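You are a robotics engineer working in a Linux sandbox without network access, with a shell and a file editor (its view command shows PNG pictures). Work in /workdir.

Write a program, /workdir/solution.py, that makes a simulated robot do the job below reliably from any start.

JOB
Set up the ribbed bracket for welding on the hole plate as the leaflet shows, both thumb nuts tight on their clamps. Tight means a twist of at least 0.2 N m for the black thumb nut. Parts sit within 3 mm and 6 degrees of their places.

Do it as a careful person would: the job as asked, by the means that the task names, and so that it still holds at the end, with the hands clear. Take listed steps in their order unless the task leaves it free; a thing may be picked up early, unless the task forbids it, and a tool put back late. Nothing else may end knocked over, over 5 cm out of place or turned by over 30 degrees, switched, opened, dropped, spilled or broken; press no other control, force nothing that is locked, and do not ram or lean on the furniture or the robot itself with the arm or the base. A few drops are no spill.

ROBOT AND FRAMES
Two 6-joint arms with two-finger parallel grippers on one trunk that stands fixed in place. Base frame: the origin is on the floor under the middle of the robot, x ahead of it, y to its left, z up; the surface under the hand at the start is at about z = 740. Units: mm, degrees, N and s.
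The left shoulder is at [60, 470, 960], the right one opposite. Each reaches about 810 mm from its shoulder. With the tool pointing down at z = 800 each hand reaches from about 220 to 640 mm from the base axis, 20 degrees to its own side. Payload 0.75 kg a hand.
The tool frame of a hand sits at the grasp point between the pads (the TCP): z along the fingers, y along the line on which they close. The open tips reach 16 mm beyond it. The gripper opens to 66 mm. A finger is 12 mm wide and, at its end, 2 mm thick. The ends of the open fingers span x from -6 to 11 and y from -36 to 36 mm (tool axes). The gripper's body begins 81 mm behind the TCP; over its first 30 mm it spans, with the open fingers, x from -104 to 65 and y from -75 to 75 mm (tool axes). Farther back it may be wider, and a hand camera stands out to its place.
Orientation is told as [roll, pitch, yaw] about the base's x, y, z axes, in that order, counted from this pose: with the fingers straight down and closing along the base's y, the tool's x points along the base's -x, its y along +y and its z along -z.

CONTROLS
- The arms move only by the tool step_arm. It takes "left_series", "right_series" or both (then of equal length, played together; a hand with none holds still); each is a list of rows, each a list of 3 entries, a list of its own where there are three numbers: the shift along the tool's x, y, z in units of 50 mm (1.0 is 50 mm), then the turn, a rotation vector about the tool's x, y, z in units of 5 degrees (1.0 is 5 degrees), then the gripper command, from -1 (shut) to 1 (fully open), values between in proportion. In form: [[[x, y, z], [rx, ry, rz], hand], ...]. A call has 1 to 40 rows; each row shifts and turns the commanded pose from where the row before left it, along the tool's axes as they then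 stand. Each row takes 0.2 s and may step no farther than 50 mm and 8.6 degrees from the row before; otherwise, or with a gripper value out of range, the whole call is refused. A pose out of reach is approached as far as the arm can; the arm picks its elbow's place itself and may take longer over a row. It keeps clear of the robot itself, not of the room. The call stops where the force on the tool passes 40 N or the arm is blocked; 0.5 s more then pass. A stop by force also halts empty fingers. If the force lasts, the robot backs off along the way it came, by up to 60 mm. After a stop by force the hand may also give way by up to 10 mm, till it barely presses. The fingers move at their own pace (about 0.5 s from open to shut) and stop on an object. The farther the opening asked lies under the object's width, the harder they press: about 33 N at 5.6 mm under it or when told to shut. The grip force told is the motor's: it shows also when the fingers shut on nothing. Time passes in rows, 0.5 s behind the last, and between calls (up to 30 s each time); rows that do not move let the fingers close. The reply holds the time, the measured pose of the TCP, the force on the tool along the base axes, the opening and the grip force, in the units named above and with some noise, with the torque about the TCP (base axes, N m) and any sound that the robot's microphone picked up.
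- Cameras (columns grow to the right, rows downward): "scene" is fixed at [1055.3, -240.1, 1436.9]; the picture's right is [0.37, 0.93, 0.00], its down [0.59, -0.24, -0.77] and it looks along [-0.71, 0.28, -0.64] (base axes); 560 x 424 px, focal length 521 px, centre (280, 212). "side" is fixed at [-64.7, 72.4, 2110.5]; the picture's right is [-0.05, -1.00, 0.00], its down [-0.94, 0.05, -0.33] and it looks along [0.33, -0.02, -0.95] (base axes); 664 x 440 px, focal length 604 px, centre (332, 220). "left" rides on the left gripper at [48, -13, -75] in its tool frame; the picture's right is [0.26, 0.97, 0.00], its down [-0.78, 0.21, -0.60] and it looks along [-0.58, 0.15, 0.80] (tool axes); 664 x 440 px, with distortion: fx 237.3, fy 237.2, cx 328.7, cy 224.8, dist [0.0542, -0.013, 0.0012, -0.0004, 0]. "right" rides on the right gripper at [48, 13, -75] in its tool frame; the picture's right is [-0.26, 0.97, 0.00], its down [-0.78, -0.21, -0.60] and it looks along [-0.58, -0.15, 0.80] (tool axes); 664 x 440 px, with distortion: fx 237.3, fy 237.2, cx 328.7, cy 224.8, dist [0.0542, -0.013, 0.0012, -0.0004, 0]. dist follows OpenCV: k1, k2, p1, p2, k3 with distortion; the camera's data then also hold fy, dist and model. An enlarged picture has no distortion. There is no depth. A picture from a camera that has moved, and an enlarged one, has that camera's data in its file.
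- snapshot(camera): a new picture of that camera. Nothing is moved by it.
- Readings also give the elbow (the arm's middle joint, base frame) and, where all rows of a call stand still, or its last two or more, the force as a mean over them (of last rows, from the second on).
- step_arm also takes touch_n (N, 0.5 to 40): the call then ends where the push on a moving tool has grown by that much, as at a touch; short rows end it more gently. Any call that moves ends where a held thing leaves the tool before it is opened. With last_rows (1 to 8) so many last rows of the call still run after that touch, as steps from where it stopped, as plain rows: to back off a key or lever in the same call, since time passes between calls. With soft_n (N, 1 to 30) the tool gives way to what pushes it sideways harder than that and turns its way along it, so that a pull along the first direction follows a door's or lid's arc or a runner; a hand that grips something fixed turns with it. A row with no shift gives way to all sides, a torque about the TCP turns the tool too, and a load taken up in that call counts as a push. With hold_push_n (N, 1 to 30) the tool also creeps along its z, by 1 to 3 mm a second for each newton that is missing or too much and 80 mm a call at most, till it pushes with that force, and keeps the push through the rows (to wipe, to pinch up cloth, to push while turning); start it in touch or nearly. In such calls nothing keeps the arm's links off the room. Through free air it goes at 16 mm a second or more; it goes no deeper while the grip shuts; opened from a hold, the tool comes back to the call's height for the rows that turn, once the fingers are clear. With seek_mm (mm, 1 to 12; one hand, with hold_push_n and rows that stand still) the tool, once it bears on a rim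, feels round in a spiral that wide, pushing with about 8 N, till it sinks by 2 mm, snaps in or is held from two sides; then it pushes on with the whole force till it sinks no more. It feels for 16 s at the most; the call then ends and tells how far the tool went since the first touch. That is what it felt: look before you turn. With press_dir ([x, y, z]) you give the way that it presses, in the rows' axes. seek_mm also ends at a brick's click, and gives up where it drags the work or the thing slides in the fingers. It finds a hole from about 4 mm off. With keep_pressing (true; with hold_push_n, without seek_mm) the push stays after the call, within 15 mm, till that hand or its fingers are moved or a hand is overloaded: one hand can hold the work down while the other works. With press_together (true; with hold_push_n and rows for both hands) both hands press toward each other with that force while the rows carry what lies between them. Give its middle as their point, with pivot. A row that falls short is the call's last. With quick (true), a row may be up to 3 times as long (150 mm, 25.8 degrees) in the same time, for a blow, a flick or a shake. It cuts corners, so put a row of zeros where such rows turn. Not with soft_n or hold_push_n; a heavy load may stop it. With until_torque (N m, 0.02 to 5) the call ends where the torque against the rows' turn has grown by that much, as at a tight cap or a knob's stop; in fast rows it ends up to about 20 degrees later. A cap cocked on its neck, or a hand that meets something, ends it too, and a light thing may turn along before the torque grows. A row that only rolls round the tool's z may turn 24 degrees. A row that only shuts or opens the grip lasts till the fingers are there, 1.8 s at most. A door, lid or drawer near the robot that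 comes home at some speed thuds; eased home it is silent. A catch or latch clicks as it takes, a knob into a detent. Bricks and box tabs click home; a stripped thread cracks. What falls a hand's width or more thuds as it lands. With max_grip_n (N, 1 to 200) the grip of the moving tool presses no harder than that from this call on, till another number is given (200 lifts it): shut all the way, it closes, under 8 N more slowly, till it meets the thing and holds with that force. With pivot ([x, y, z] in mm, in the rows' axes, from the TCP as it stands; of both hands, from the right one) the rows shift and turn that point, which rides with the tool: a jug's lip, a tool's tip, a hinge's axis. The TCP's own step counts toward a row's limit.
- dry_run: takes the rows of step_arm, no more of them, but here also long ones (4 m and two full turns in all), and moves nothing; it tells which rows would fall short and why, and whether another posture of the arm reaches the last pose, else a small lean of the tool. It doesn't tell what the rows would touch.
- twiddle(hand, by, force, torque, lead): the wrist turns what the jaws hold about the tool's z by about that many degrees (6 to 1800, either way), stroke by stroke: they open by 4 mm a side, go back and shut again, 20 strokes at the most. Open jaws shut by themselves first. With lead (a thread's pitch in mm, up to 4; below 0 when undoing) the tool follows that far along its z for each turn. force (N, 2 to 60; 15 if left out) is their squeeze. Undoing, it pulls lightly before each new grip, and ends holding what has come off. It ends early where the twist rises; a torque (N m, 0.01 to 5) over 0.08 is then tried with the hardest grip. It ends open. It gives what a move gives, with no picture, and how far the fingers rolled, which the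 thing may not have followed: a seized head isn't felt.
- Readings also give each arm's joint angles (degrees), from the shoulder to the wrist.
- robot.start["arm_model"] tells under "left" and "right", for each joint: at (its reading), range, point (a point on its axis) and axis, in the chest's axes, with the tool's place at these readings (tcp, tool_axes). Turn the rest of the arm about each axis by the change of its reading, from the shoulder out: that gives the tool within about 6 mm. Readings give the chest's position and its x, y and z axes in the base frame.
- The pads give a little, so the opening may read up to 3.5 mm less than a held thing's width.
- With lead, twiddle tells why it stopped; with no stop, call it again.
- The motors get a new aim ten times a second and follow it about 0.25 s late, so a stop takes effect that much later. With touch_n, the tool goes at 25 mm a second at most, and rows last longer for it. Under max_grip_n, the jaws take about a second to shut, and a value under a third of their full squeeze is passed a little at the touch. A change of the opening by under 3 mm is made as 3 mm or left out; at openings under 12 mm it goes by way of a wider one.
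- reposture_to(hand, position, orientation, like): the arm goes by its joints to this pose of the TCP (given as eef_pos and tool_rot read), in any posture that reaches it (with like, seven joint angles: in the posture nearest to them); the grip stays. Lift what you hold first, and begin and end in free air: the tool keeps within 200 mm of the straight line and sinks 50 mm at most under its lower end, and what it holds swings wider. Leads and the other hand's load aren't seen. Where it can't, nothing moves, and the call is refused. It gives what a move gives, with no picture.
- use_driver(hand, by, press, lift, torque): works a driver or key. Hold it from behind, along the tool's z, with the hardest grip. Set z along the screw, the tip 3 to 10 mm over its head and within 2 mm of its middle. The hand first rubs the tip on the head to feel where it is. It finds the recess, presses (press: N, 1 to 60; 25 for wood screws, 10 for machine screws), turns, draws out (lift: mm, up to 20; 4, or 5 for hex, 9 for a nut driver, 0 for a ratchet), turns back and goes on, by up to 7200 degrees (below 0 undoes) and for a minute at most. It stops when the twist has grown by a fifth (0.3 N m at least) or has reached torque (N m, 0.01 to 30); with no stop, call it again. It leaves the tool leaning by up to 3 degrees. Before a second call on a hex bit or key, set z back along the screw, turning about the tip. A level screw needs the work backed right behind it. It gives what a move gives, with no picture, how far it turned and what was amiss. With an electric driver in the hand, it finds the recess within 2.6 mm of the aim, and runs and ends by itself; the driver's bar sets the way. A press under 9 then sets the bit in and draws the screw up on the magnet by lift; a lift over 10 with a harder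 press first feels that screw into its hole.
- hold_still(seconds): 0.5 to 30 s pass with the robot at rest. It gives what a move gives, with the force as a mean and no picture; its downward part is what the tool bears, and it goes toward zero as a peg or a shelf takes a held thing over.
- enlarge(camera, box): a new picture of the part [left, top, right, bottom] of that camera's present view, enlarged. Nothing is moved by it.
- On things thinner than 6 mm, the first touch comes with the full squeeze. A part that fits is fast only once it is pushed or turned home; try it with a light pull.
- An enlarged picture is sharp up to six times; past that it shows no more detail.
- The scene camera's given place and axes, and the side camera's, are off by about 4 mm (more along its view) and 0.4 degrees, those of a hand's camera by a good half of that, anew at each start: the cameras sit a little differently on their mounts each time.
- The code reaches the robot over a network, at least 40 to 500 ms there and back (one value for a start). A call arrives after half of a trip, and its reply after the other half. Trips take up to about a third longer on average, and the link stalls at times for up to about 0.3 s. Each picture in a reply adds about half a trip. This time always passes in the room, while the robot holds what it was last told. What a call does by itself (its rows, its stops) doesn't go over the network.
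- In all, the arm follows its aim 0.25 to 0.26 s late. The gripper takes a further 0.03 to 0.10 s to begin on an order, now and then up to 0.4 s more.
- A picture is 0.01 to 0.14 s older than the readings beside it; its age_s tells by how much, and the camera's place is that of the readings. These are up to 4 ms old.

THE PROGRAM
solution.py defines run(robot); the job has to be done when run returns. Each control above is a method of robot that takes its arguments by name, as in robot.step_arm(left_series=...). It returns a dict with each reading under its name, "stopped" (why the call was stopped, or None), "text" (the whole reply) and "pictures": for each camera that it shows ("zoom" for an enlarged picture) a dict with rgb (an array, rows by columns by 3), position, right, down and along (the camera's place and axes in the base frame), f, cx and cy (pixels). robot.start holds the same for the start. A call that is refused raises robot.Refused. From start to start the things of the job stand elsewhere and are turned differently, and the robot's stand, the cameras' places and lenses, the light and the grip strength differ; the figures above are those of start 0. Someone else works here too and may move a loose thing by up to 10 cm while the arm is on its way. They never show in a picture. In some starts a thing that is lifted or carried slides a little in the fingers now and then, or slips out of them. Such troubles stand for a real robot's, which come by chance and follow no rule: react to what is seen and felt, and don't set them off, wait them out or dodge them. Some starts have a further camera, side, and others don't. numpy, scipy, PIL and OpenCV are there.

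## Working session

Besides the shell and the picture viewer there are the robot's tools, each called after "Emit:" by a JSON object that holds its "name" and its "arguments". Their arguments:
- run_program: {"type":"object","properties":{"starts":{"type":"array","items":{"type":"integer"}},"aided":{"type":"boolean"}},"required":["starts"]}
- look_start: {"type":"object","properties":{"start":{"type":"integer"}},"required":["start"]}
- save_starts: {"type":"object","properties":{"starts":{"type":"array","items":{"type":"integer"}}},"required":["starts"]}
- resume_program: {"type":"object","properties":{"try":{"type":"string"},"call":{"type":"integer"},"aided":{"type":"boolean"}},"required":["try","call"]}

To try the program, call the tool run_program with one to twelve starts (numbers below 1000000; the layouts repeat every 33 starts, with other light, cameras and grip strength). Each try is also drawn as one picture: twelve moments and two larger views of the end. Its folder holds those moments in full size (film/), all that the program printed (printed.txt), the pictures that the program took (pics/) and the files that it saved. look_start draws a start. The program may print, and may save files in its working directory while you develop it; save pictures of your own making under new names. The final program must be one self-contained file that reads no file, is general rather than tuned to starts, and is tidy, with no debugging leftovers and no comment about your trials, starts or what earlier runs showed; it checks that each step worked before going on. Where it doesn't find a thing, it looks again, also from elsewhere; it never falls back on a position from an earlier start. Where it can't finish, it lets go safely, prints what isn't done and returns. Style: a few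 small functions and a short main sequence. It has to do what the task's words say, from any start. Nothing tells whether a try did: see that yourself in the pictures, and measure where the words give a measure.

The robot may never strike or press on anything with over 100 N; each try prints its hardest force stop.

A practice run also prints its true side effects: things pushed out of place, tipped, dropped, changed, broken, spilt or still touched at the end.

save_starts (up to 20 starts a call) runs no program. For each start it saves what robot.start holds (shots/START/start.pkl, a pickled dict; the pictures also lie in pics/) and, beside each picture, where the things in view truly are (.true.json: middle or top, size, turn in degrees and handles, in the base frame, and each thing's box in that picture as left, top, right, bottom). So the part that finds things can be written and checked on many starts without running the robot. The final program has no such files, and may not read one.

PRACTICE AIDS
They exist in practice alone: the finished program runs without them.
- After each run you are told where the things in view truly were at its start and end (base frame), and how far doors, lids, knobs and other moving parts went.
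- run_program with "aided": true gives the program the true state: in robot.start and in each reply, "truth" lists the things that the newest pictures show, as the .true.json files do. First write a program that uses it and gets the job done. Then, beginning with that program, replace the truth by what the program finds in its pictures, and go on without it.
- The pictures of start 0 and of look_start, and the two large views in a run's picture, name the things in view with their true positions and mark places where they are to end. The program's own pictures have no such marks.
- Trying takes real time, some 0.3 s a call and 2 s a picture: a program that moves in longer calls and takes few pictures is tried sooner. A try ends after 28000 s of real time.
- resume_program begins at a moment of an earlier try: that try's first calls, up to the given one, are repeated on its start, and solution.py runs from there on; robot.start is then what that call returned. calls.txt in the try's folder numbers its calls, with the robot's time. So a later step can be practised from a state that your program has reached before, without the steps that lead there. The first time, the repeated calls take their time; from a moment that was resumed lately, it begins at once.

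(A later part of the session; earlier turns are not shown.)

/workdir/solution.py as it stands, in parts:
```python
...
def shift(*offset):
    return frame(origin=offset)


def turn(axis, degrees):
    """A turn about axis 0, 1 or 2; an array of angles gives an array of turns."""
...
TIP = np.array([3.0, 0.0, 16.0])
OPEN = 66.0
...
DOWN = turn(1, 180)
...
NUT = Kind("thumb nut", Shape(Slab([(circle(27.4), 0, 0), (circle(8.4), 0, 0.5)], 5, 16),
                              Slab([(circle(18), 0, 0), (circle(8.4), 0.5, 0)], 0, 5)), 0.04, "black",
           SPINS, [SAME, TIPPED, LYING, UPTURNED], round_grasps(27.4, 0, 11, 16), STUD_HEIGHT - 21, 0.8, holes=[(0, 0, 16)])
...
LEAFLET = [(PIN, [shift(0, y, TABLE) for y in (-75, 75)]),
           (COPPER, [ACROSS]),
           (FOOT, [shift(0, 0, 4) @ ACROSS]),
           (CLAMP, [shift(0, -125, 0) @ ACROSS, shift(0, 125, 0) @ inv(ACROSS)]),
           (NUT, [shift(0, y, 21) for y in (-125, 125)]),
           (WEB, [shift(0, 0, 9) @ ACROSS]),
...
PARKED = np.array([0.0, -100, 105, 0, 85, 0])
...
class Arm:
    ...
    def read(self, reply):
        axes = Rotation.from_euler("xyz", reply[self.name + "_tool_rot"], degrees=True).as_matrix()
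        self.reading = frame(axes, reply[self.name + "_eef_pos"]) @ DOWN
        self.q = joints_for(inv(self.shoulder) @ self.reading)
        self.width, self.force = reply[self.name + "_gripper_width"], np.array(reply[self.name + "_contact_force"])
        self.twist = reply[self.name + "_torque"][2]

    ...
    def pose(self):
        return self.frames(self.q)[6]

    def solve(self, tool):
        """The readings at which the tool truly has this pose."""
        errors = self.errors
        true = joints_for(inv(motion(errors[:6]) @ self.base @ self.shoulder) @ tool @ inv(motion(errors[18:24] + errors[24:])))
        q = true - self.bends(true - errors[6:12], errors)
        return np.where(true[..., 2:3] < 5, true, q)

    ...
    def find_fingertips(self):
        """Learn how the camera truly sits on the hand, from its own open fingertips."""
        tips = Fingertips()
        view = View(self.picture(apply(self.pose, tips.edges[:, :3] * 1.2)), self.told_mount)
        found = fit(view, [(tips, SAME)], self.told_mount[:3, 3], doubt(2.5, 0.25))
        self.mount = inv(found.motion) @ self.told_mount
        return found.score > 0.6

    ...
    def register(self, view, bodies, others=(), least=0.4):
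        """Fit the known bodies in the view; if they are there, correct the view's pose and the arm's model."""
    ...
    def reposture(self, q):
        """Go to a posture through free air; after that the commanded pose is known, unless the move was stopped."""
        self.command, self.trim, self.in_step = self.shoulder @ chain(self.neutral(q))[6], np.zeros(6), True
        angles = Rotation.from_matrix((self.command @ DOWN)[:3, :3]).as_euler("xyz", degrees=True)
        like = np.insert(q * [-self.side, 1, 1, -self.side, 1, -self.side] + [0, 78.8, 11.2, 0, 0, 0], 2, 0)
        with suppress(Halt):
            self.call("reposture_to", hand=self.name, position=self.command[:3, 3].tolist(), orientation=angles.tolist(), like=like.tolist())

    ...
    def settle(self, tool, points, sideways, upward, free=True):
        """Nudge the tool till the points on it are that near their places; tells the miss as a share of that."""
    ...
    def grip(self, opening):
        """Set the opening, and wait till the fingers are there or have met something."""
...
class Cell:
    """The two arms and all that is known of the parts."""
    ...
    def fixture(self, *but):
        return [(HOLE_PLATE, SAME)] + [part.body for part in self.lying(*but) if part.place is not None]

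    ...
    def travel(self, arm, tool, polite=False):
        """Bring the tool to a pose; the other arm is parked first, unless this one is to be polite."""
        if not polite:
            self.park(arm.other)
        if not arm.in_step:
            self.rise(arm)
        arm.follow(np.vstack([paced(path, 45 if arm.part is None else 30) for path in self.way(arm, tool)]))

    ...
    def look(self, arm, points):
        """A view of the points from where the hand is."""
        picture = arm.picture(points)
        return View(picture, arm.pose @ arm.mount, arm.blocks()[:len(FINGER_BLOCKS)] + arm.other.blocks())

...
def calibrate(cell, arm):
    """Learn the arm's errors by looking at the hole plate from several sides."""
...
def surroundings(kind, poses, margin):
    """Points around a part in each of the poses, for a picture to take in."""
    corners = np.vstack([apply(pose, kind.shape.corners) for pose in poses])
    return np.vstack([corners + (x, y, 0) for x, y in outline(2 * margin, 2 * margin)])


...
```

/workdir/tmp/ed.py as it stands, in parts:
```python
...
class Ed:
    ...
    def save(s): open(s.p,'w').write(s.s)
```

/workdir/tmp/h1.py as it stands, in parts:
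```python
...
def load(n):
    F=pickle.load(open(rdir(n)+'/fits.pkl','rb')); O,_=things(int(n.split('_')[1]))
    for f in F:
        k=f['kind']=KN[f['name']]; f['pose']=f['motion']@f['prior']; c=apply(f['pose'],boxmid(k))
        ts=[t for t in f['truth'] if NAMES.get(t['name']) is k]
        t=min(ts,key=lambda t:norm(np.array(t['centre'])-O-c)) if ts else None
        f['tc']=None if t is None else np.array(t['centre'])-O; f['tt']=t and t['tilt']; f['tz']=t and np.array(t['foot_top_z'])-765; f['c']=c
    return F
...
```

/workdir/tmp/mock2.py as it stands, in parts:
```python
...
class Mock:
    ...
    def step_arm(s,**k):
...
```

```bash
cd /workdir; cat src/e_cell.py | sed -n 1,400p; grep -n "^def \|^class " src/f_find.py; grep -n "LEAFLET" -A14 src/b_things.py | head -40
```

```text
# ---------------------------------------------------------------- the work cell: room, ways and viewpoints

SIGHT = unit(np.array([-0.3, 0, 1]))  # a ray of the hand's camera that passes well clear of the fingers
ATTITUDES = (turn(2, np.arange(0, 360, 15))[:, None, None] @ turn(1, np.arange(1, 82, 10))[:, None]
             @ turn(2, np.arange(0, 360, 30)) @ DOWN).reshape(-1, 4, 4)
ROBOT_STAND = [(0, 0, 368, 2000, 835), (60, 470, 270, 260, 870), (60, -470, 270, 260, 870)]  # base frame: x, y, sizes, top
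BULGES = [np.array([0, -lift - 0.55 * pull, 0.5 * lift + pull, 0, 0.5 * lift - 0.45 * pull, 0])
          for lift in (0, 10, 22) for pull in (0, 15, 40)]


class Relief:
    """The heights of all that stands on the table, on a grid of 1 mm; loose things may reach up to the floor anywhere."""
    LOW, SIZE, MARGINS = np.array([-460, -620]), np.array([800, 1240]), (0, 2, 4, 7, 12)

    def __init__(self, bodies, base, floor):
        heights = np.full(self.SIZE, TABLE, np.float32)
        stand = [(*apply(base, (x, y, 0))[:2], length, width, top + base[2, 3] - TABLE) for x, y, length, width, top in ROBOT_STAND]
        for x, y, length, width, height in FURNITURE + stand:
            (x0, x1), (y0, y1) = self.index(outline(length, width, 0, x, y)[[2, 0]])
            heights[x0:x1 + 1, y0:y1 + 1] = TABLE + height
        for shape, pose in bodies:
            points = apply(pose, shape.solid)
            np.maximum.at(heights, self.index(points), points[:, 2] + 0.2)
        self.levels = [cv2.morphologyEx(heights, cv2.MORPH_CLOSE, np.ones((3, 3)))]
        for grow in np.diff(self.MARGINS):
            self.levels.append(cv2.dilate(self.levels[-1], cv2.getStructuringElement(cv2.MORPH_ELLIPSE, (2 * grow + 1,) * 2)))
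        self.wide = np.maximum(cv2.dilate(heights, np.ones((81, 81))), floor)

    def index(self, points):
        return tuple(np.moveaxis((points[..., :2] - self.LOW + 0.5).clip(0, self.SIZE - 1).astype(int), -1, 0))

    def height(self, points, level=0):
        return self.levels[level][self.index(points)]

    def room(self, points):
        """How far each point is from the nearest thing, up to 12 mm; below zero inside one."""
        index, inner = self.index(points), (-np.inf, *self.MARGINS)
        return np.min([np.maximum(points[..., 2] - level[index], least + 0.9) for level, least in zip(self.levels, inner)], 0).clip(None, 12)

    def too_low(self, centres, radii):
        """By how much balls must rise to pass safely over everything."""
        return (self.wide[self.index(centres)] + radii + 3 - centres[..., 2]).max(-1).clip(0)


def into_leaflet(centres, radii=0.0):
    """How deep balls reach into the space where the leaflet may lean."""
    x, y, z = np.moveaxis(centres, -1, 0)
    return (np.min([(x - 160) * 0.866 - (z - TABLE) * 0.5, 300 - abs(y), 260 - z], 0) + radii).max(-1).clip(0)


class Cell:
    """The two arms and all that is known of the parts."""

    def __init__(self, robot):
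        self.robot, self.arms = robot, [Arm(robot, "left"), Arm(robot, "right")]
        self.arms[0].other, self.arms[1].other = self.arms[::-1]
        self.parts = [Part(kind) for kind, places in LEAFLET for _ in places]
        self.phantoms = {}

    def lying(self, *but):
        """The parts that are known to lie or stand somewhere."""
        return [part for part in self.parts if part.pose is not None and part not in (*but, *(arm.part for arm in self.arms))]

    def fixture(self, *but):
        return [(HOLE_PLATE, SAME)] + [part.body for part in self.lying(*but) if part.place is not None]

    def bodies(self, *but):
        return [(HOLE_PLATE, SAME)] + [part.body for part in self.lying(*but)]

    def rule_out(self, part, for_good=True):
        """Give up the belief that a part lies where it was seen; a pose that is listed twice is not taken up again."""
        if part in self.lying():
            self.phantoms.setdefault(part.kind, []).extend([part.pose] * (1 + for_good))
            part.lose()

    def relief(self, *but, also=()):
        floor = TABLE + max((part.kind.height for part in self.parts if part.place is None), default=0)
        return Relief([*self.bodies(*but), *also], motion(self.arms[0].errors[:6]) @ self.arms[0].base, floor)

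    def too_near(self, arm, q):
        """By how much postures of an arm come too near the other arm."""
        (centres, radii), (others, other_radii) = arm.balls(q), arm.other.balls(arm.other.q)
        return (radii[:, None] + other_radii + 20 - norm(centres[..., None, :] - others, axis=-1)).max((-1, -2)).clip(0)

    def way(self, arm, tool):
        """Paths up, across and down to a pose of the tool, no higher over things than need be."""
        relief, shares = self.relief(), np.linspace(0, 1, 41)[:, None]
        arcs = within_range(arm.q + shares * (arm.solve(tool) - arm.q) + np.sin(np.pi * shares) * np.array(BULGES)[:, None])
        balls = arm.balls(arcs)
        too_low = relief.too_low(*balls)
        best = np.argmin((too_low / 200 + into_leaflet(*balls) + self.too_near(arm, arcs)).sum(1) + norm(BULGES, axis=1))
        tools = arm.frames(arcs[best])[:, 6]
        along = np.r_[0, np.cumsum(norm(np.diff(tools[:, :3, 3], axis=0), axis=1))]
        tools[:, 2, 3] += (too_low[best] - 0.6 * abs(along - along[:, None])).max(1)
        return [within_range(path) for path in (arm.line(arm.pose, tools[0]), arm.solve(tools), arm.line(tools[-1], tool))]

    def rise(self, arm):
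        """Lift a hand clear of everything, and make sure of its commanded pose."""
        rise = self.way(arm, arm.pose)[0]
        arm.follow(paced(rise, 15), free=False)
        if not arm.in_step:
            arm.reposture(rise[-1])

    def travel(self, arm, tool, polite=False):
        """Bring the tool to a pose; the other arm is parked first, unless this one is to be polite."""
        if not polite:
            self.park(arm.other)
        if not arm.in_step:
            self.rise(arm)
        arm.follow(np.vstack([paced(path, 45 if arm.part is None else 30) for path in self.way(arm, tool)]))

    def park(self, arm):
        if abs(arm.q - PARKED).max() > 3:
            self.travel(arm, arm.frames(PARKED)[6], polite=True)

    def viewpoint(self, arm, target, distances, dislike):
        """A pose of the tool from which its camera sees the target, or None; dislike(rays, postures) ranks them."""
        tools, rays = np.repeat(ATTITUDES, len(distances), 0), np.repeat(ATTITUDES[:, :3, :3] @ SIGHT, len(distances), 0)
        further = np.tile(distances, len(ATTITUDES))
        tools[:, :3, 3] = target - tools[:, :3, :3] @ arm.mount[:3, 3] - further[:, None] * rays
        q = arm.solve(tools)
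        cost = strain(q) + dislike(rays, q) + abs(further - distances[0]) / 60 + abs(q - arm.q).max(1) / 60
        best = np.argsort(cost)[:min(np.isfinite(cost).sum(), 600)]
        balls = arm.balls(q[best])
        clear = self.relief().too_low(*balls) + into_leaflet(balls[0], balls[1] + 15) + self.too_near(arm, q[best]) == 0
        return tools[best[clear][0]] if clear.any() else None

    def look(self, arm, points):
        """A view of the points from where the hand is."""
        picture = arm.picture(points)
        return View(picture, arm.pose @ arm.mount, arm.blocks()[:len(FINGER_BLOCKS)] + arm.other.blocks())

    def go_and_look(self, arm, points, distances, dislike):
        self.park(arm.other)
        tool = self.viewpoint(arm, points.mean(0), distances, dislike)
        if tool is None:
            return None
        try:
            self.travel(arm, tool)
        except Mishap:
            self.rise(arm)
            return None
        return self.look(arm, points)


def looking_down(rays, q):
    return angle(rays, -UP) / 10


def looking_along(way, roll=None):
    return lambda rays, q: angle(rays, unit(np.array(way))) / 8 + (0 if roll is None else abs(q[:, 5] - roll) / 20)


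# ---------------------------------------------------------------- finding the station and learning the arms

def station_views(cell, area):
    """Views in the base frame and how far off they may be: from the fixed cameras first, then from the hands."""
    for camera in ("scene", "side"):
        if camera in cell.robot.start["pictures"]:
            pose = camera_pose(cell.robot.start["pictures"][camera])
            yield View(picture_of(cell.robot, camera, pose, area), pose), doubt(6, (0.5, 0.5, 3))
    for arm in cell.arms:
        view = cell.go_and_look(arm, apply(arm.base, area), (420, 480), looking_down)
        cell.park(arm)
        if view:
            view.pose = inv(arm.base) @ view.pose
            yield view, doubt(15, 3)


def find_station(cell):
    """Find the hole plate roughly, and so the station's frame."""
    spots = grid((380, -220), (660, 180), 8, 765)
    for view, spread in station_views(cell, np.c_[outline(420, 690, 0, 520, -20), [765] * 4]):
        guesses = [pose for _, pose in sweep(view, HOLE_PLATE, turn(2, np.arange(-12, 13, 4)), spots, 8)[:4]]
        found, guess = max(((fit(view, [(HOLE_PLATE, g)], g[:3, 3], spread), g) for g in guesses), key=lambda pair: pair[0].score)
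        note("station", "", found, view, [(HOLE_PLATE, guess)])  #D
        if found.score > 0.42:
            pose = found.motion @ guess
            for arm in cell.arms:
                arm.base = inv(shift(*pose[:3, 3]) @ turn(2, rotvec(pose[:3, :3])[2]))
            return
    raise Mishap("the hole plate was not found")


def calibrate(cell, arm):
    """Learn the arm's errors by looking at the hole plate from several sides."""
    side, seen = -arm.side, 0
    looks = [((0.2, 0.2 * side, -1), None, 300), ((0.3, 0.3 * side, -1), 80 * side, 240), ((0.4, side, -0.7), None, 330),
             ((1, 0.1 * side, -0.8), -70 * side, 260), ((0.1, 0.5 * side, -1), -150 * side, 230),
             ((0.5, 0.5 * side, -1), None, 200), ((0.3, 0, -1), None, 380), ((0, 0.6 * side, -1), None, 380)]
    for way, roll, distance in looks:
        distances = (distance, distance + 60, distance + 120) if seen else (360, 420)
        view = cell.go_and_look(arm, HOLE_PLATE.corners * (1.05 if seen else 1.3), distances, looking_along(way, roll))
        seen += bool(view and arm.register(view, cell.fixture()))
        if seen == 6:
            break
    if seen < 3:
        raise Mishap(f"the {arm.name} hand's camera does not make out the hole plate")


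def wake_up(cell):
    for arm in cell.arms:
        arm.reposture(PARKED)
        arm.grip(OPEN)
        for waist in (10, 20, -10, 0):
            if arm.find_fingertips():
                break
            arm.reposture(PARKED + [waist * arm.side, 0, 0, 0, -waist, 0])
    find_station(cell)


def survey_views(cell, arm):
    """Views from above, till nearly all of the arm's half of the table has been seen twice."""
    spots = grid(*TABLE_AREA, 20, TABLE + 10)
    spots = spots[(arm.side * spots[:, 1] > 0) & (into_leaflet(spots[:, None] - [50, 0, 0]) == 0)]
    patches, nearness = spots[:, None] + np.c_[circle(24)[::10], np.zeros(4)], np.exp(-(norm(spots - spots[:, None], axis=2) / 90) ** 2)
    owed = np.where((abs(spots[:, 1]) < 480) & (spots[:, 0] < 220), 2, 1)
    while (need := nearness @ owed.clip(0) ** 2).max() > 11:
        target = np.argmax(need * RANDOM.uniform(0.9, 1, len(spots)))
        view = cell.go_and_look(arm, np.c_[outline(240, 240), np.zeros(4)] + spots[target], (330, 400, 480), looking_down)
        owed -= (nearness[target] > 0.9) | (view.sees(patches).all(1) if view else nearness[target] > 0.6)
        if view:
            yield view
9:def has_tint(colours, tint):
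17:def resting_doubt(kind, pose, sideways):
25:def usualness(pose):
29:def shows(view, kind, pose):
33:def stands_out(view, kind, pose):
45:def landing_height(kind, relief, attitude, spots):
52:def tipped(kind, relief, pose):
60:def guesses(view, kind, rest, relief, area, known):
89:def judge(views, kind, pose, others):
101:def ruled_out(cell, kind, pose):
108:def shortlist(cell, kind, ranked, most):
119:def sightings(cell, kind, views, area, apart, least, hints=()):
59:LEAFLET_BLOCK = np.array([(x, y, z) for x, z in ((230, TABLE), (330, TABLE), (350, 200)) for y in (-260, 260)])
60-TABLE_AREA = np.array([(-250, -560), (290, 560)])
61-
62-
63-def plate_shape(length, thickness, hole, hole_at, slotted):
64-    holes = [(circle(hole, x), 0.75, 0.75) for x in (-hole_at, hole_at)]
65-    slots = [(outline(20.4, 4.4, 0, x), 0.75, 0.75) for x in (-32, 32) if slotted]
66-    return Shape(Slab([(outline(length, 56, 5), 0, 0), *holes, *slots], 0, thickness), spacing=1.6)
67-
68-
69-def sheet_shape(half):
70-    """An upright sheet, 4 mm thick, from the right half of its outline."""
71-    half = np.array(half, float)
72-    return Shape(Slab([(np.vstack([half, half[::-1] * [-1, 1]]), 0.15, 0.15)], -1.95, 1.95, ON_EDGE))
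73-
--
216:LEAFLET = [(PIN, [shift(0, y, TABLE) for y in (-75, 75)]),
217-           (COPPER, [ACROSS]),
218-           (FOOT, [shift(0, 0, 4) @ ACROSS]),
219-           (CLAMP, [shift(0, -125, 0) @ ACROSS, shift(0, 125, 0) @ inv(ACROSS)]),
220-           (NUT, [shift(0, y, 21) for y in (-125, 125)]),
221-           (WEB, [shift(0, 0, 9) @ ACROSS]),
222-           (RIB, [shift(0, y, 9) for y in (-48, -16, 16, 48)]),
223-           (TOP, [shift(0, 0, 59) @ ACROSS]),
224-           (BOSS, [shift(0, y, 65) for y in (-59, 59)])]
225-
226-
227-class Part:
228-    """One part: its pose (None while it is lost), the pose that it was lost from, and the place that it is fitted in."""
229-
230-    def __init__(self, kind):
```

```bash
cd /workdir; grep -n "class Grasp" -A22 src/g_plan.py | head -60; grep -n "NUT" src/g_plan.py src/b_things.py | head -20; grep -n "^TIP\|^HOVER\|^OPEN\|^DOWN\|^TABLE" src/*.py; sed -n 227,275p src/b_things.py
```

```text
src/g_plan.py:33:    if kind is NUT and pose[2, 3] > 10:
src/b_things.py:198:NUT = Kind("thumb nut", Shape(Slab([(circle(27.4), 0, 0), (circle(8.4), 0, 0.5)], 5, 16),
src/b_things.py:211:         for kind, point, vectors in ((NUT, (0, 0, 10.5), [(0, 180, 0)]), (BOSS, (0, 0, 7), [(0, 180, 0)]),
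src/b_things.py:213:TELLTALES = {NUT: Shape(NUT.shape.slabs[1]), BOSS: Shape(BOSS.shape.slabs[1]), RIB: sheet_shape([(2.3, 0), (2.3, 25.3)]),
src/b_things.py:220:           (NUT, [shift(0, y, 21) for y in (-125, 125)]),
src/b_things.py:282:    return sideways < 4 and upward < part.kind.entry + (3 if part.kind is NUT else -6)
src/b_things.py:3:TIP = np.array([3.0, 0.0, 16.0])
src/b_things.py:4:OPEN = 66.0
src/b_things.py:44:TABLE = -25.0
src/b_things.py:47:DOWN = turn(1, 180)
src/b_things.py:60:TABLE_AREA = np.array([(-250, -560), (290, 560)])
src/b_things.py:186:TIPPED, LYING, UPTURNED = turn(1, [45, 90, 180])
src/g_plan.py:3:HOVER = 45.0
class Part:
    """One part: its pose (None while it is lost), the pose that it was lost from, and the place that it is fitted in."""

    def __init__(self, kind):
        self.kind, self.failures, self.tight = kind, 0, False
        self.pose = self.last_pose = self.place = None

    def lose(self):
        self.pose, self.last_pose = None, self.pose if self.last_pose is None else self.last_pose

    def ground(self):
        """Raise a pose that was measured as reaching into the table."""
        if self.pose is not None:
            self.pose = shift(0, 0, max(TABLE - apply(self.pose, self.kind.shape.corners)[:, 2].min(), 0)) @ self.pose

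    @property
    def body(self):
        return self.kind.shape, self.pose

    @property
    def middle(self):
        return apply(self.pose, self.kind.shape.middle)


def spins_freely(kind, pose):
    return len(kind.turns) > 2 and abs(pose[2, 2]) > 0.95


def on_edge(kind, pose):
    return kind in (WEB, RIB) and abs(pose[2, 1]) < 0.5


def in_rack(kind, pose):
    return any(max(misfit(kind, pose, slot)) < 12 for slot in RACK_SLOTS.get(kind.name, ()))


def nearest_twin(kind, place, pose):
    """Of the poses that count as the place, the one nearest to the given pose."""
    twin = min(place @ kind.turns, key=lambda twin: norm(gap(twin, pose)[3:]))
    return twin @ turn(2, gap(SAME, inv(twin) @ pose)[5]) if spins_freely(kind, twin) else twin


def misfit(kind, pose, place):
    """How far a part's corners are from where they are in the place: sideways, and in height."""
    offsets = abs(apply(pose, kind.shape.corners) - apply(nearest_twin(kind, place, pose), kind.shape.corners))
    return norm(offsets[:, :2], axis=1).max(), offsets[:, 2].max()


def sits(part, place):
```

```bash
cd /workdir; cp tmp/solution_v12.py solution.py; cat >> solution.py <<'EOF'


def nuts(robot):
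    reply = robot.snapshot(camera="right")
    print("   nuts:", [(t["centre"], t["yaw"]) for t in reply.get("truth", []) if "nut" in t["name"]])
    return reply


class Shim:
    def __init__(self, robot, start):
        self.real, self.start = robot, start

    def __getattr__(self, name):
        return getattr(self.real, name)


def run(robot):
    robot.step_arm(left_series=[[[0, 0, -0.4], [0, 0, 0], 0.25]] * 6)
    robot.hold_still(seconds=1)
    start = dict(robot.snapshot(camera="left"))
    start["pictures"] = {**start["pictures"], **robot.snapshot(camera="right")["pictures"]}
    cell = Cell(Shim(robot, start))
    for arm in cell.arms:
        arm.base = shift(-440, -70, -765)
    places = [place for _, places in LEAFLET for place in places]
    for part, place in list(zip(cell.parts, places))[:8]:
        part.pose = part.place = place
    for arm in cell.arms:
        arm.reposture(PARKED)
        arm.grip(OPEN)
    arm, part = cell.arms[1], cell.parts[6]
    print(arm.find_fingertips(), part.kind.name, part.pose[:3, 3])
    calibrate(cell, arm)
    tools = part.pose @ shift(0, 0, 21.5) @ turn(2, np.arange(0, 360, 10)) @ DOWN @ shift(-2.5, 0, 0)
    q = arm.solve(tools)
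    tool = tools[np.argmin(abs(q[:, 5] - 0))]
    print(arm.solve(tool))
    arm.opening = 44
    cell.travel(arm, shift(0, 0, 45) @ tool)
    for height in (45, 22):
        arm.settle(shift(0, 0, height) @ tool, TIP[None], 1.5, 2)
        print(arm.register(cell.look(arm, surroundings(NUT, [part.pose], 45)), cell.fixture()))
    print(arm.settle(tool, TIP[None], 1.5, 1.5, free=False))
    nuts(robot)
    for torque in (0.2, 0.25, 0.3):
        reply = robot.twiddle(hand="right", by=40, force=30, torque=torque)
        print("torque", torque, "->", reply["stopped"], "|", reply["text"].split("chest axes")[1][55:].replace("\n", "; "))
        nuts(robot)
EOF
cp solution.py tmp/nut_probe2.py; python3 -c "import solution"
```

```text
(no output)
```

Emit:
{"name": "resume_program", "arguments": {"try": "036_start96", "call": 452, "aided": true}}

```text
start 96: the program crashed; ended at 917 s after 4 calls; force stops 0; side effects: none; picture: runs/038_start96/film.png
truly, at the start (base frame, mm): copper backing plate middle [275.0, -244.0, 752.0], turned -91.0 degrees; bracket foot plate middle [428.0, -272.0, 752.0], turned -95.0 degrees; bracket top plate middle [546.0, -179.0, 752.0], turned -106.0 degrees; bracket web middle [420.0, 360.0, 775.0], turned -90.0 degrees; bracket rib middle [498.0, 426.0, 770.0], turned 0.0 degrees; bracket rib middle [498.0, 382.0, 770.0], turned 0.0 degrees; bracket rib middle [498.0, 338.0, 770.0], turned 0.0 degrees; bracket rib middle [498.0, 294.0, 770.0], turned 0.0 degrees; locating pin middle [565.0, 156.0, 766.0], turned 65.0 degrees; weld boss middle [535.0, 246.0, 750.0], turned 145.0 degrees; strap clamp middle [345.0, 357.0, 747.0], turned -72.0 degrees; locating pin middle [257.0, 25.0, 766.0], turned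 172.0 degrees; weld boss middle [247.0, -38.0, 750.0], turned -36.0 degrees; strap clamp middle [227.0, 322.0, 747.0], turned 138.0 degrees; black thumb nut middle [330.0, 12.0, 748.0], turned 88.0 degrees; black thumb nut middle [549.0, -64.0, 748.0], turned -122.0 degrees
truly, at the end (base frame, mm): copper backing plate middle [440.0, 70.0, 767.0], turned 90.0 degrees; bracket foot plate middle [440.0, 70.0, 772.0], turned 90.0 degrees; bracket top plate middle [546.0, -179.0, 752.0], turned -106.0 degrees; bracket web middle [420.0, 360.0, 775.0], turned -90.0 degrees; bracket rib middle [498.0, 426.0, 770.0], turned 0.0 degrees; bracket rib middle [498.0, 382.0, 770.0], turned 0.0 degrees; bracket rib middle [498.0, 338.0, 770.0], turned 0.0 degrees; bracket rib middle [498.0, 294.0, 770.0], turned 0.0 degrees; locating pin middle [440.0, 145.0, 766.0], turned 66.0 degrees; weld boss middle [535.0, 246.0, 750.0], turned 145.0 degrees; strap clamp middle [440.0, 185.0, 775.0], turned 89.0 degrees; locating pin middle [440.0, -5.0, 766.0], turned 157.0 degrees; weld boss middle [247.0, -38.0, 750.0], turned -36.0 degrees; strap clamp middle [440.0, -46.0, 775.0], turned -90.0 degrees; black thumb nut middle [440.0, 195.0, 794.0], turned -63.0 degrees; black thumb nut middle [440.0, -55.0, 794.0], turned 115.0 degrees
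Traceback (most recent call last):
  File "solution.py", line 2233, in run
    cell = Cell(Shim(robot, start))
  File "solution.py", line 1136, in __init__
    self.robot, self.arms = robot, [Arm(robot, "left"), Arm(robot, "right")]
                                    ~~~^^^^^^^^^^^^^^^
  File "solution.py", line 858, in __init__
    self.read(robot.start)
    ~~~~~~~~~^^^^^^^^^^^^^
  File "solution.py", line 895, in read
    axes = Rotation.from_euler("xyz", reply[self.name + "_tool_rot"], degrees=True).as_matrix()
                                      ~~~~~^^^^^^^^^^^^^^^^^^^^^^^^^
KeyError: 'left_tool_rot'
```

```bash
cd /workdir; cp tmp/solution_v12.py solution.py; d=$(ls -dt runs/* | head -1); echo $d; cat $d/printed.txt
```

```text
runs/038_start96
Traceback (most recent call last):
  File "solution.py", line 2233, in run
    cell = Cell(Shim(robot, start))
  File "solution.py", line 1136, in __init__
    self.robot, self.arms = robot, [Arm(robot, "left"), Arm(robot, "right")]
                                    ~~~^^^^^^^^^^^^^^^
  File "solution.py", line 858, in __init__
    self.read(robot.start)
    ~~~~~~~~~^^^^^^^^^^^^^
  File "solution.py", line 895, in read
    axes = Rotation.from_euler("xyz", reply[self.name + "_tool_rot"], degrees=True).as_matrix()
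                                      ~~~~~^^^^^^^^^^^^^^^^^^^^^^^^^
KeyError: 'left_tool_rot'
```

```bash
cd /workdir; python3 - <<'EOF'
s=open('tmp/nut_probe2.py').read()
a='''    robot.hold_still(seconds=1)
    start = dict(robot.snapshot(camera="left"))
    start["pictures"] = {**start["pictures"], **robot.snapshot(camera="right")["pictures"]}
'''
b='''    start = dict(robot.hold_still(seconds=1))
    start["pictures"] = {**robot.snapshot(camera="left")["pictures"], **robot.snapshot(camera="right")["pictures"]}
'''
assert a in s
open('tmp/nut_probe2.py','w').write(s.replace(a,b))
EOF
cp tmp/nut_probe2.py solution.py
```

```text
(no output)
```

Emit:
{"name": "resume_program", "arguments": {"try": "036_start96", "call": 452, "aided": true}}

```text
start 96: the program ran to its end; ended at 995 s after 33 calls; force stops 0; side effects: none; picture: runs/039_start96/film.png
truly, at the start (base frame, mm): copper backing plate middle [275.0, -244.0, 752.0], turned -91.0 degrees; bracket foot plate middle [428.0, -272.0, 752.0], turned -95.0 degrees; bracket top plate middle [546.0, -179.0, 752.0], turned -106.0 degrees; bracket web middle [420.0, 360.0, 775.0], turned -90.0 degrees; bracket rib middle [498.0, 426.0, 770.0], turned 0.0 degrees; bracket rib middle [498.0, 382.0, 770.0], turned 0.0 degrees; bracket rib middle [498.0, 338.0, 770.0], turned 0.0 degrees; bracket rib middle [498.0, 294.0, 770.0], turned 0.0 degrees; locating pin middle [565.0, 156.0, 766.0], turned 65.0 degrees; weld boss middle [535.0, 246.0, 750.0], turned 145.0 degrees; strap clamp middle [345.0, 357.0, 747.0], turned -72.0 degrees; locating pin middle [257.0, 25.0, 766.0], turned 172.0 degrees; weld boss middle [247.0, -38.0, 750.0], turned -36.0 degrees; strap clamp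 middle [227.0, 322.0, 747.0], turned 138.0 degrees; black thumb nut middle [330.0, 12.0, 748.0], turned 88.0 degrees; black thumb nut middle [549.0, -64.0, 748.0], turned -122.0 degrees
truly, at the end (base frame, mm): copper backing plate middle [440.0, 70.0, 767.0], turned 90.0 degrees; bracket foot plate middle [440.0, 70.0, 772.0], turned 90.0 degrees; bracket top plate middle [546.0, -179.0, 752.0], turned -106.0 degrees; bracket web middle [420.0, 360.0, 775.0], turned -90.0 degrees; bracket rib middle [498.0, 426.0, 770.0], turned 0.0 degrees; bracket rib middle [498.0, 382.0, 770.0], turned 0.0 degrees; bracket rib middle [498.0, 338.0, 770.0], turned 0.0 degrees; bracket rib middle [498.0, 294.0, 770.0], turned 0.0 degrees; locating pin middle [440.0, 145.0, 766.0], turned 66.0 degrees; weld boss middle [535.0, 246.0, 750.0], turned 145.0 degrees; strap clamp middle [440.0, 185.0, 775.0], turned 89.0 degrees; locating pin middle [440.0, -5.0, 766.0], turned 157.0 degrees; weld boss middle [247.0, -38.0, 750.0], turned -36.0 degrees; strap clamp middle [440.0, -46.0, 775.0], turned -90.0 degrees; black thumb nut middle [440.0, 195.0, 794.0], turned -63.0 degrees; black thumb nut middle [440.0, -55.0, 794.0], turned 115.0 degrees
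True thumb nut [   0. -125.   21.]
[ 48.69164283 -23.15211017  37.32720903  -4.42492265  77.66082114
   0.9071567 ]
True
True
0.6751385402667083
   nuts: [([440.0, 195.0, 794.0], -63.0), ([440.0, -55.0, 794.0], 115.0)]
torque 0.2 -> the twist at the wrist rose to the torque asked for | ingers rolled: 0.0; strokes: 2; stopped: the twist at the wrist rose to the torque asked for
   nuts: [([440.0, 195.0, 794.0], -63.0), ([440.0, -55.0, 794.0], 115.0)]
torque 0.25 -> the twist at the wrist rose to the torque asked for | ingers rolled: 7.0; strokes: 2; stopped: the twist at the wrist rose to the torque asked for
   nuts: [([440.0, 195.0, 794.0], -63.0), ([440.0, -55.0, 794.0], 115.0)]
torque 0.3 -> the twist at the wrist rose to the torque asked for | ingers rolled: 22.0; strokes: 2; stopped: the twist at the wrist rose to the torque asked for
   nuts: [([440.0, 195.0, 794.0], -63.0), ([440.0, -55.0, 794.0], 115.0)]
```

```bash
cd /workdir; cp tmp/solution_v12.py solution.py; d=$(ls -dt runs/* | head -1); echo $d; cat $d/printed.txt
```

```text
runs/039_start96
True thumb nut [   0. -125.   21.]
[ 48.69164283 -23.15211017  37.32720903  -4.42492265  77.66082114
   0.9071567 ]
True
True
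0.6751385402667083
   nuts: [([440.0, 195.0, 794.0], -63.0), ([440.0, -55.0, 794.0], 115.0)]
torque 0.2 -> the twist at the wrist rose to the torque asked for | ingers rolled: 0.0; strokes: 2; stopped: the twist at the wrist rose to the torque asked for
   nuts: [([440.0, 195.0, 794.0], -63.0), ([440.0, -55.0, 794.0], 115.0)]
torque 0.25 -> the twist at the wrist rose to the torque asked for | ingers rolled: 7.0; strokes: 2; stopped: the twist at the wrist rose to the torque asked for
   nuts: [([440.0, 195.0, 794.0], -63.0), ([440.0, -55.0, 794.0], 115.0)]
torque 0.3 -> the twist at the wrist rose to the torque asked for | ingers rolled: 22.0; strokes: 2; stopped: the twist at the wrist rose to the torque asked for
   nuts: [([440.0, 195.0, 794.0], -63.0), ([440.0, -55.0, 794.0], 115.0)]
```

```bash
cd /workdir; for s in $(seq 92 103); do cmp solution.py runs/036_start$s/solution.py || echo DIFF $s; done; wc -l solution.py; grep -n -E "open\(|pickle|truth|note\(|trace\(|imwrite|np\.load|#D|TODO|print\(" solution.py; echo "--- comments"; grep -n "  # \|^# [^-]" solution.py | cut -c1-170; sed -n 1,30p solution.py
cat > tmp/lost.py <<'EOF'
import sys,glob,json,numpy as np
for s in range(92,104):
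    d=f'runs/036_start{s}'
    calls=[l.split() for l in open(d+'/calls.txt') if l[0].isdigit()]
    enl=[c for c in calls if c[3]=='enlarge']
    pics=sorted(glob.glob(d+'/pics/*_zoom.png'),key=lambda p:int(p.split('/')[-1].split('_')[0]))
    z=np.array([json.load(open(p[:-4]+'.json'))['position'][2] for p in pics])
    low=np.flatnonzero(z<900)
    first=low[0]
    print(s,len(enl),len(pics),'high views after work began:',[(enl[i][0],enl[i][1],pics[i].split('/')[-1][:-9]) for i in range(first,len(pics)) if z[i]>1010])
EOF
python3 tmp/lost.py
python3 - <<'EOF'
from PIL import Image, ImageDraw
import glob
W=Image.new('RGB',(4*400,3*340))
for k,s in enumerate(range(92,104)):
    im=Image.open(sorted(glob.glob(f'/workdir/runs/036_start{s}/film/11_*.png'))[0]).convert('RGB')
    im=im.resize((400,int(400*im.height/im.width)))
    ImageDraw.Draw(im).text((4,4),str(s),fill='yellow')
    W.paste(im,(k%4*400,k//4*340))
W.save('/workdir/tmp/ends036.png')
EOF
```

```text
2211 solution.py
639:    width = np.sqrt(np.trace(metric))
2205:        print(f"Stopped, as {mishap}. Not fitted:", ", ".join(part.kind.name for part in cell.parts if part.place is None))
--- comments
221:          (-53, -30, 29, 6.5, 25), (-72, -25, 22, 7, 26)]  # sections: z, x from, x to, y from, y to
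225:        ([(-36, -101), (20, -101), (38, -135), (38, -200), (-30, -200)], 32)]  # outlines in x and z, half widths
264:SLOT_DEPTH = 25.0  # of the web and the ribs, which cross slot in slot
271:             (-140, 220, 44, 220, 10), (-150, 35.5, 93, 19, 10), (-15, -265, 300, 16, 10), (-15, -355, 300, 16, 10)]  # x, y, sizes
425:FLIPS = {kind: [motion(np.r_[0, 0, 0, vector], np.array(point)) for vector in vectors]  # turns that keep the outline
429:             CLAMP: Shape(CLAMP.shape.slabs[1], Slab([(circle(9.4), 0, 0)], 9, 21))}  # a collar, the slot, the heel and the hole
760:MASSES = [(1, 200, 0.8), (2, 170, 0.7), (5, 80, 0.8)]  # link, mm along it, kg
763:                 + [(6, 0, y, z, 42) for y in (-36, 36) for z in (-48, -90)])  # link, place on it, radius
764:SAG = np.array([0, 0.15, 0.135, 0.9, 0.5, 0])  # degrees per N m of the arm's own weight
765:GIVE = np.array([1.3, 0.28, 0.15, 1.0, 1.0, 5.5])  # degrees per N m of load
766:FRICTION = np.array([0.14, 0.15, 0.33, 0.12, 0.13, 0.07])  # degrees by which a joint trails
767:FRICTION_RISE = np.array([0, 0.09, 0, 0, 0, 0])  # more of them per N m
1084:SIGHT = unit(np.array([-0.3, 0, 1]))  # a ray of the hand's camera that passes well clear of the fingers
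1087:ROBOT_STAND = [(0, 0, 368, 2000, 835), (60, 470, 270, 260, 870), (60, -470, 270, 260, 870)]  # base frame: x, y, sizes, top
1308:PASSES = (True, 0.53), (True, 0.4), (False, 0.28)  # whether a part has to lie apart from known things, and the score it needs
1442:DETOUR = 6.0  # what it counts for to change hands, or to set a part down on the way
1444:                   for pitch in (-50, -40, -30, -20, 20, 30, 40, 50)])  # the shut fingertips' lowest edge at the origin
1939:SEATED_TWIST = 0.14  # N m; more than this stays on the wrist when the pads, at their hardest, have slipped on a nut
"""Sets up the ribbed bracket on the hole plate, as the leaflet shows.

Things are found by laying edge models of them on camera pictures. All poses are 4 x 4 matrices in the station's
frame: origin in the middle of the hole plate's top, x away from the robot, y along the plate, z up; mm and degrees.
"""
import copy
import itertools
import re
from contextlib import suppress
from functools import cached_property, lru_cache, partial

import cv2
import numpy as np
from numpy.linalg import inv, norm
from scipy.spatial import ConvexHull, cKDTree
from scipy.spatial.transform import Rotation

# ---------------------------------------------------------------- poses

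UP = np.array([0.0, 0.0, 1.0])
SAME = np.eye(4)


def rot(vector):
    return Rotation.from_rotvec(np.radians(vector)).as_matrix()


def rotvec(matrix):
    return np.degrees(Rotation.from_matrix(matrix).as_rotvec())

92 184 184 high views after work began: [('438', '948.9', '487'), ('440', '952.4', '489'), ('442', '955.6', '492'), ('534', '1109.3', '586'), ('536', '1112.4', '588'), ('538', '1115.9', '591'), ('688', '1361.0', '744'), ('690', '1364.5', '746'), ('692', '1368.2', '748'), ('804', '1563.2', '863'), ('806', '1566.7', '865'), ('808', '1570.5', '867')]
93 163 163 high views after work began: [('327', '746.0', '371'), ('329', '750.2', '373'), ('331', '754.4', '375')]
94 149 149 high views after work began: []
95 147 147 high views after work began: []
96 147 147 high views after work began: [('356', '687.1', '399'), ('358', '690.0', '401'), ('360', '694.5', '403')]
97 145 145 high views after work began: []
98 169 169 high views after work began: []
99 141 141 high views after work began: []
100 209 209 high views after work began: [('545', '996.1', '596'), ('547', '998.8', '598'), ('549', '1003.1', '600'), ('558', '1048.1', '610'), ('560', '1050.8', '612'), ('562', '1054.3', '614'), ('807', '1539.0', '866'), ('809', '1541.5', '868'), ('811', '1544.5', '870'), ('829', '1603.3', '889'), ('831', '1605.8', '891'), ('833', '1609.1', '893'), ('847', '1662.2', '907'), ('849', '1664.7', '909'), ('851', '1667.7', '911'), ('864', '1723.1', '925'), ('866', '1726.0', '927'), ('868', '1730.0', '929'), ('883', '1763.5', '944'), ('885', '1766.0', '946'), ('887', '1770.0', '948'), ('905', '1799.2', '967'), ('907', '1802.5', '969'), ('909', '1806.8', '971')]
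101 192 192 high views after work began: [('257', '497.6', '295'), ('259', '500.4', '297'), ('261', '505.3', '299'), ('751', '1421.7', '809'), ('753', '1424.4', '811'), ('755', '1428.5', '813'), ('767', '1449.4', '825'), ('769', '1452.9', '827'), ('771', '1457.0', '829'), ('811', '1522.7', '870'), ('813', '1525.8', '872'), ('815', '1529.8', '874'), ('829', '1558.9', '888'), ('831', '1561.6', '890'), ('833', '1565.1', '892')]
102 150 150 high views after work began: [('585', '1187.8', '637'), ('587', '1190.7', '639'), ('589', '1194.7', '641')]
103 163 163 high views after work began: []
```

View /workdir/tmp/ends036.png

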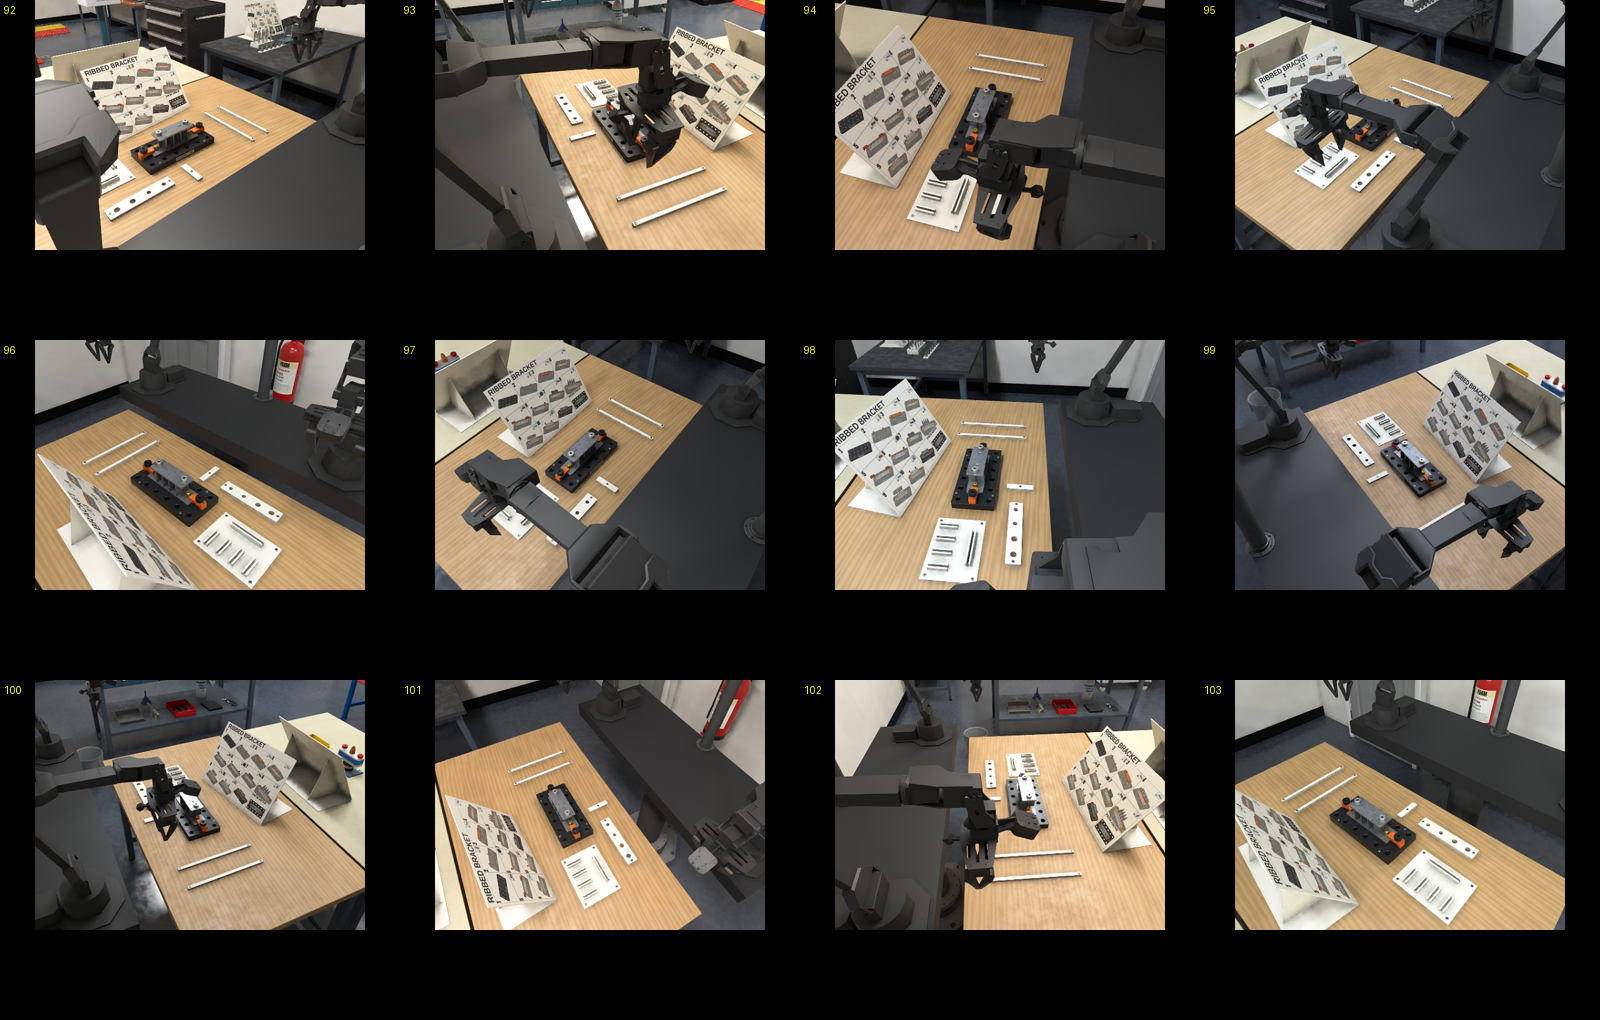

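```bash
cd /workdir; cat > tmp/lost2.py <<'EOF'
import glob,json,numpy as np
from PIL import Image, ImageDraw
rows=[]
for s in range(92,104):
    d=f'runs/036_start{s}'
    calls=[l.split() for l in open(d+'/calls.txt') if l[0].isdigit()]
    enl=[c for c in calls if c[3]=='enlarge']
    pics=sorted(glob.glob(d+'/pics/*_zoom.png'),key=lambda p:int(p.split('/')[-1].split('_')[0]))
    z=np.array([json.load(open(p[:-4]+'.json'))['position'][2] for p in pics])
    first=np.flatnonzero(z<900)[0]
    for i in range(first,len(pics)):
        if z[i]>1010 and z[i-1]<=1010:
            rows.append([(f'{s} c{enl[k][0]} {enl[k][1]}s',pics[k]) for k in (i-2,i-1,i,i+3)])
print(len(rows))
for n,part in enumerate((rows[:9],rows[9:])):
    W=Image.new('RGB',(8*240+10,5*240))
    for r,row in enumerate(part):
        for c,(name,p) in enumerate(row):
            im=Image.open(p).convert('RGB'); im.thumbnail((236,236)); D=ImageDraw.Draw(im); D.rectangle((0,0,120,12),fill='black'); D.text((2,0),name,fill='yellow')
            W.paste(im,((r%2*4+c)*240+r%2*10,r//2*240))
    W.save(f'tmp/lost_{n}.png')
EOF
python3 tmp/lost2.py
```

```text
20
```

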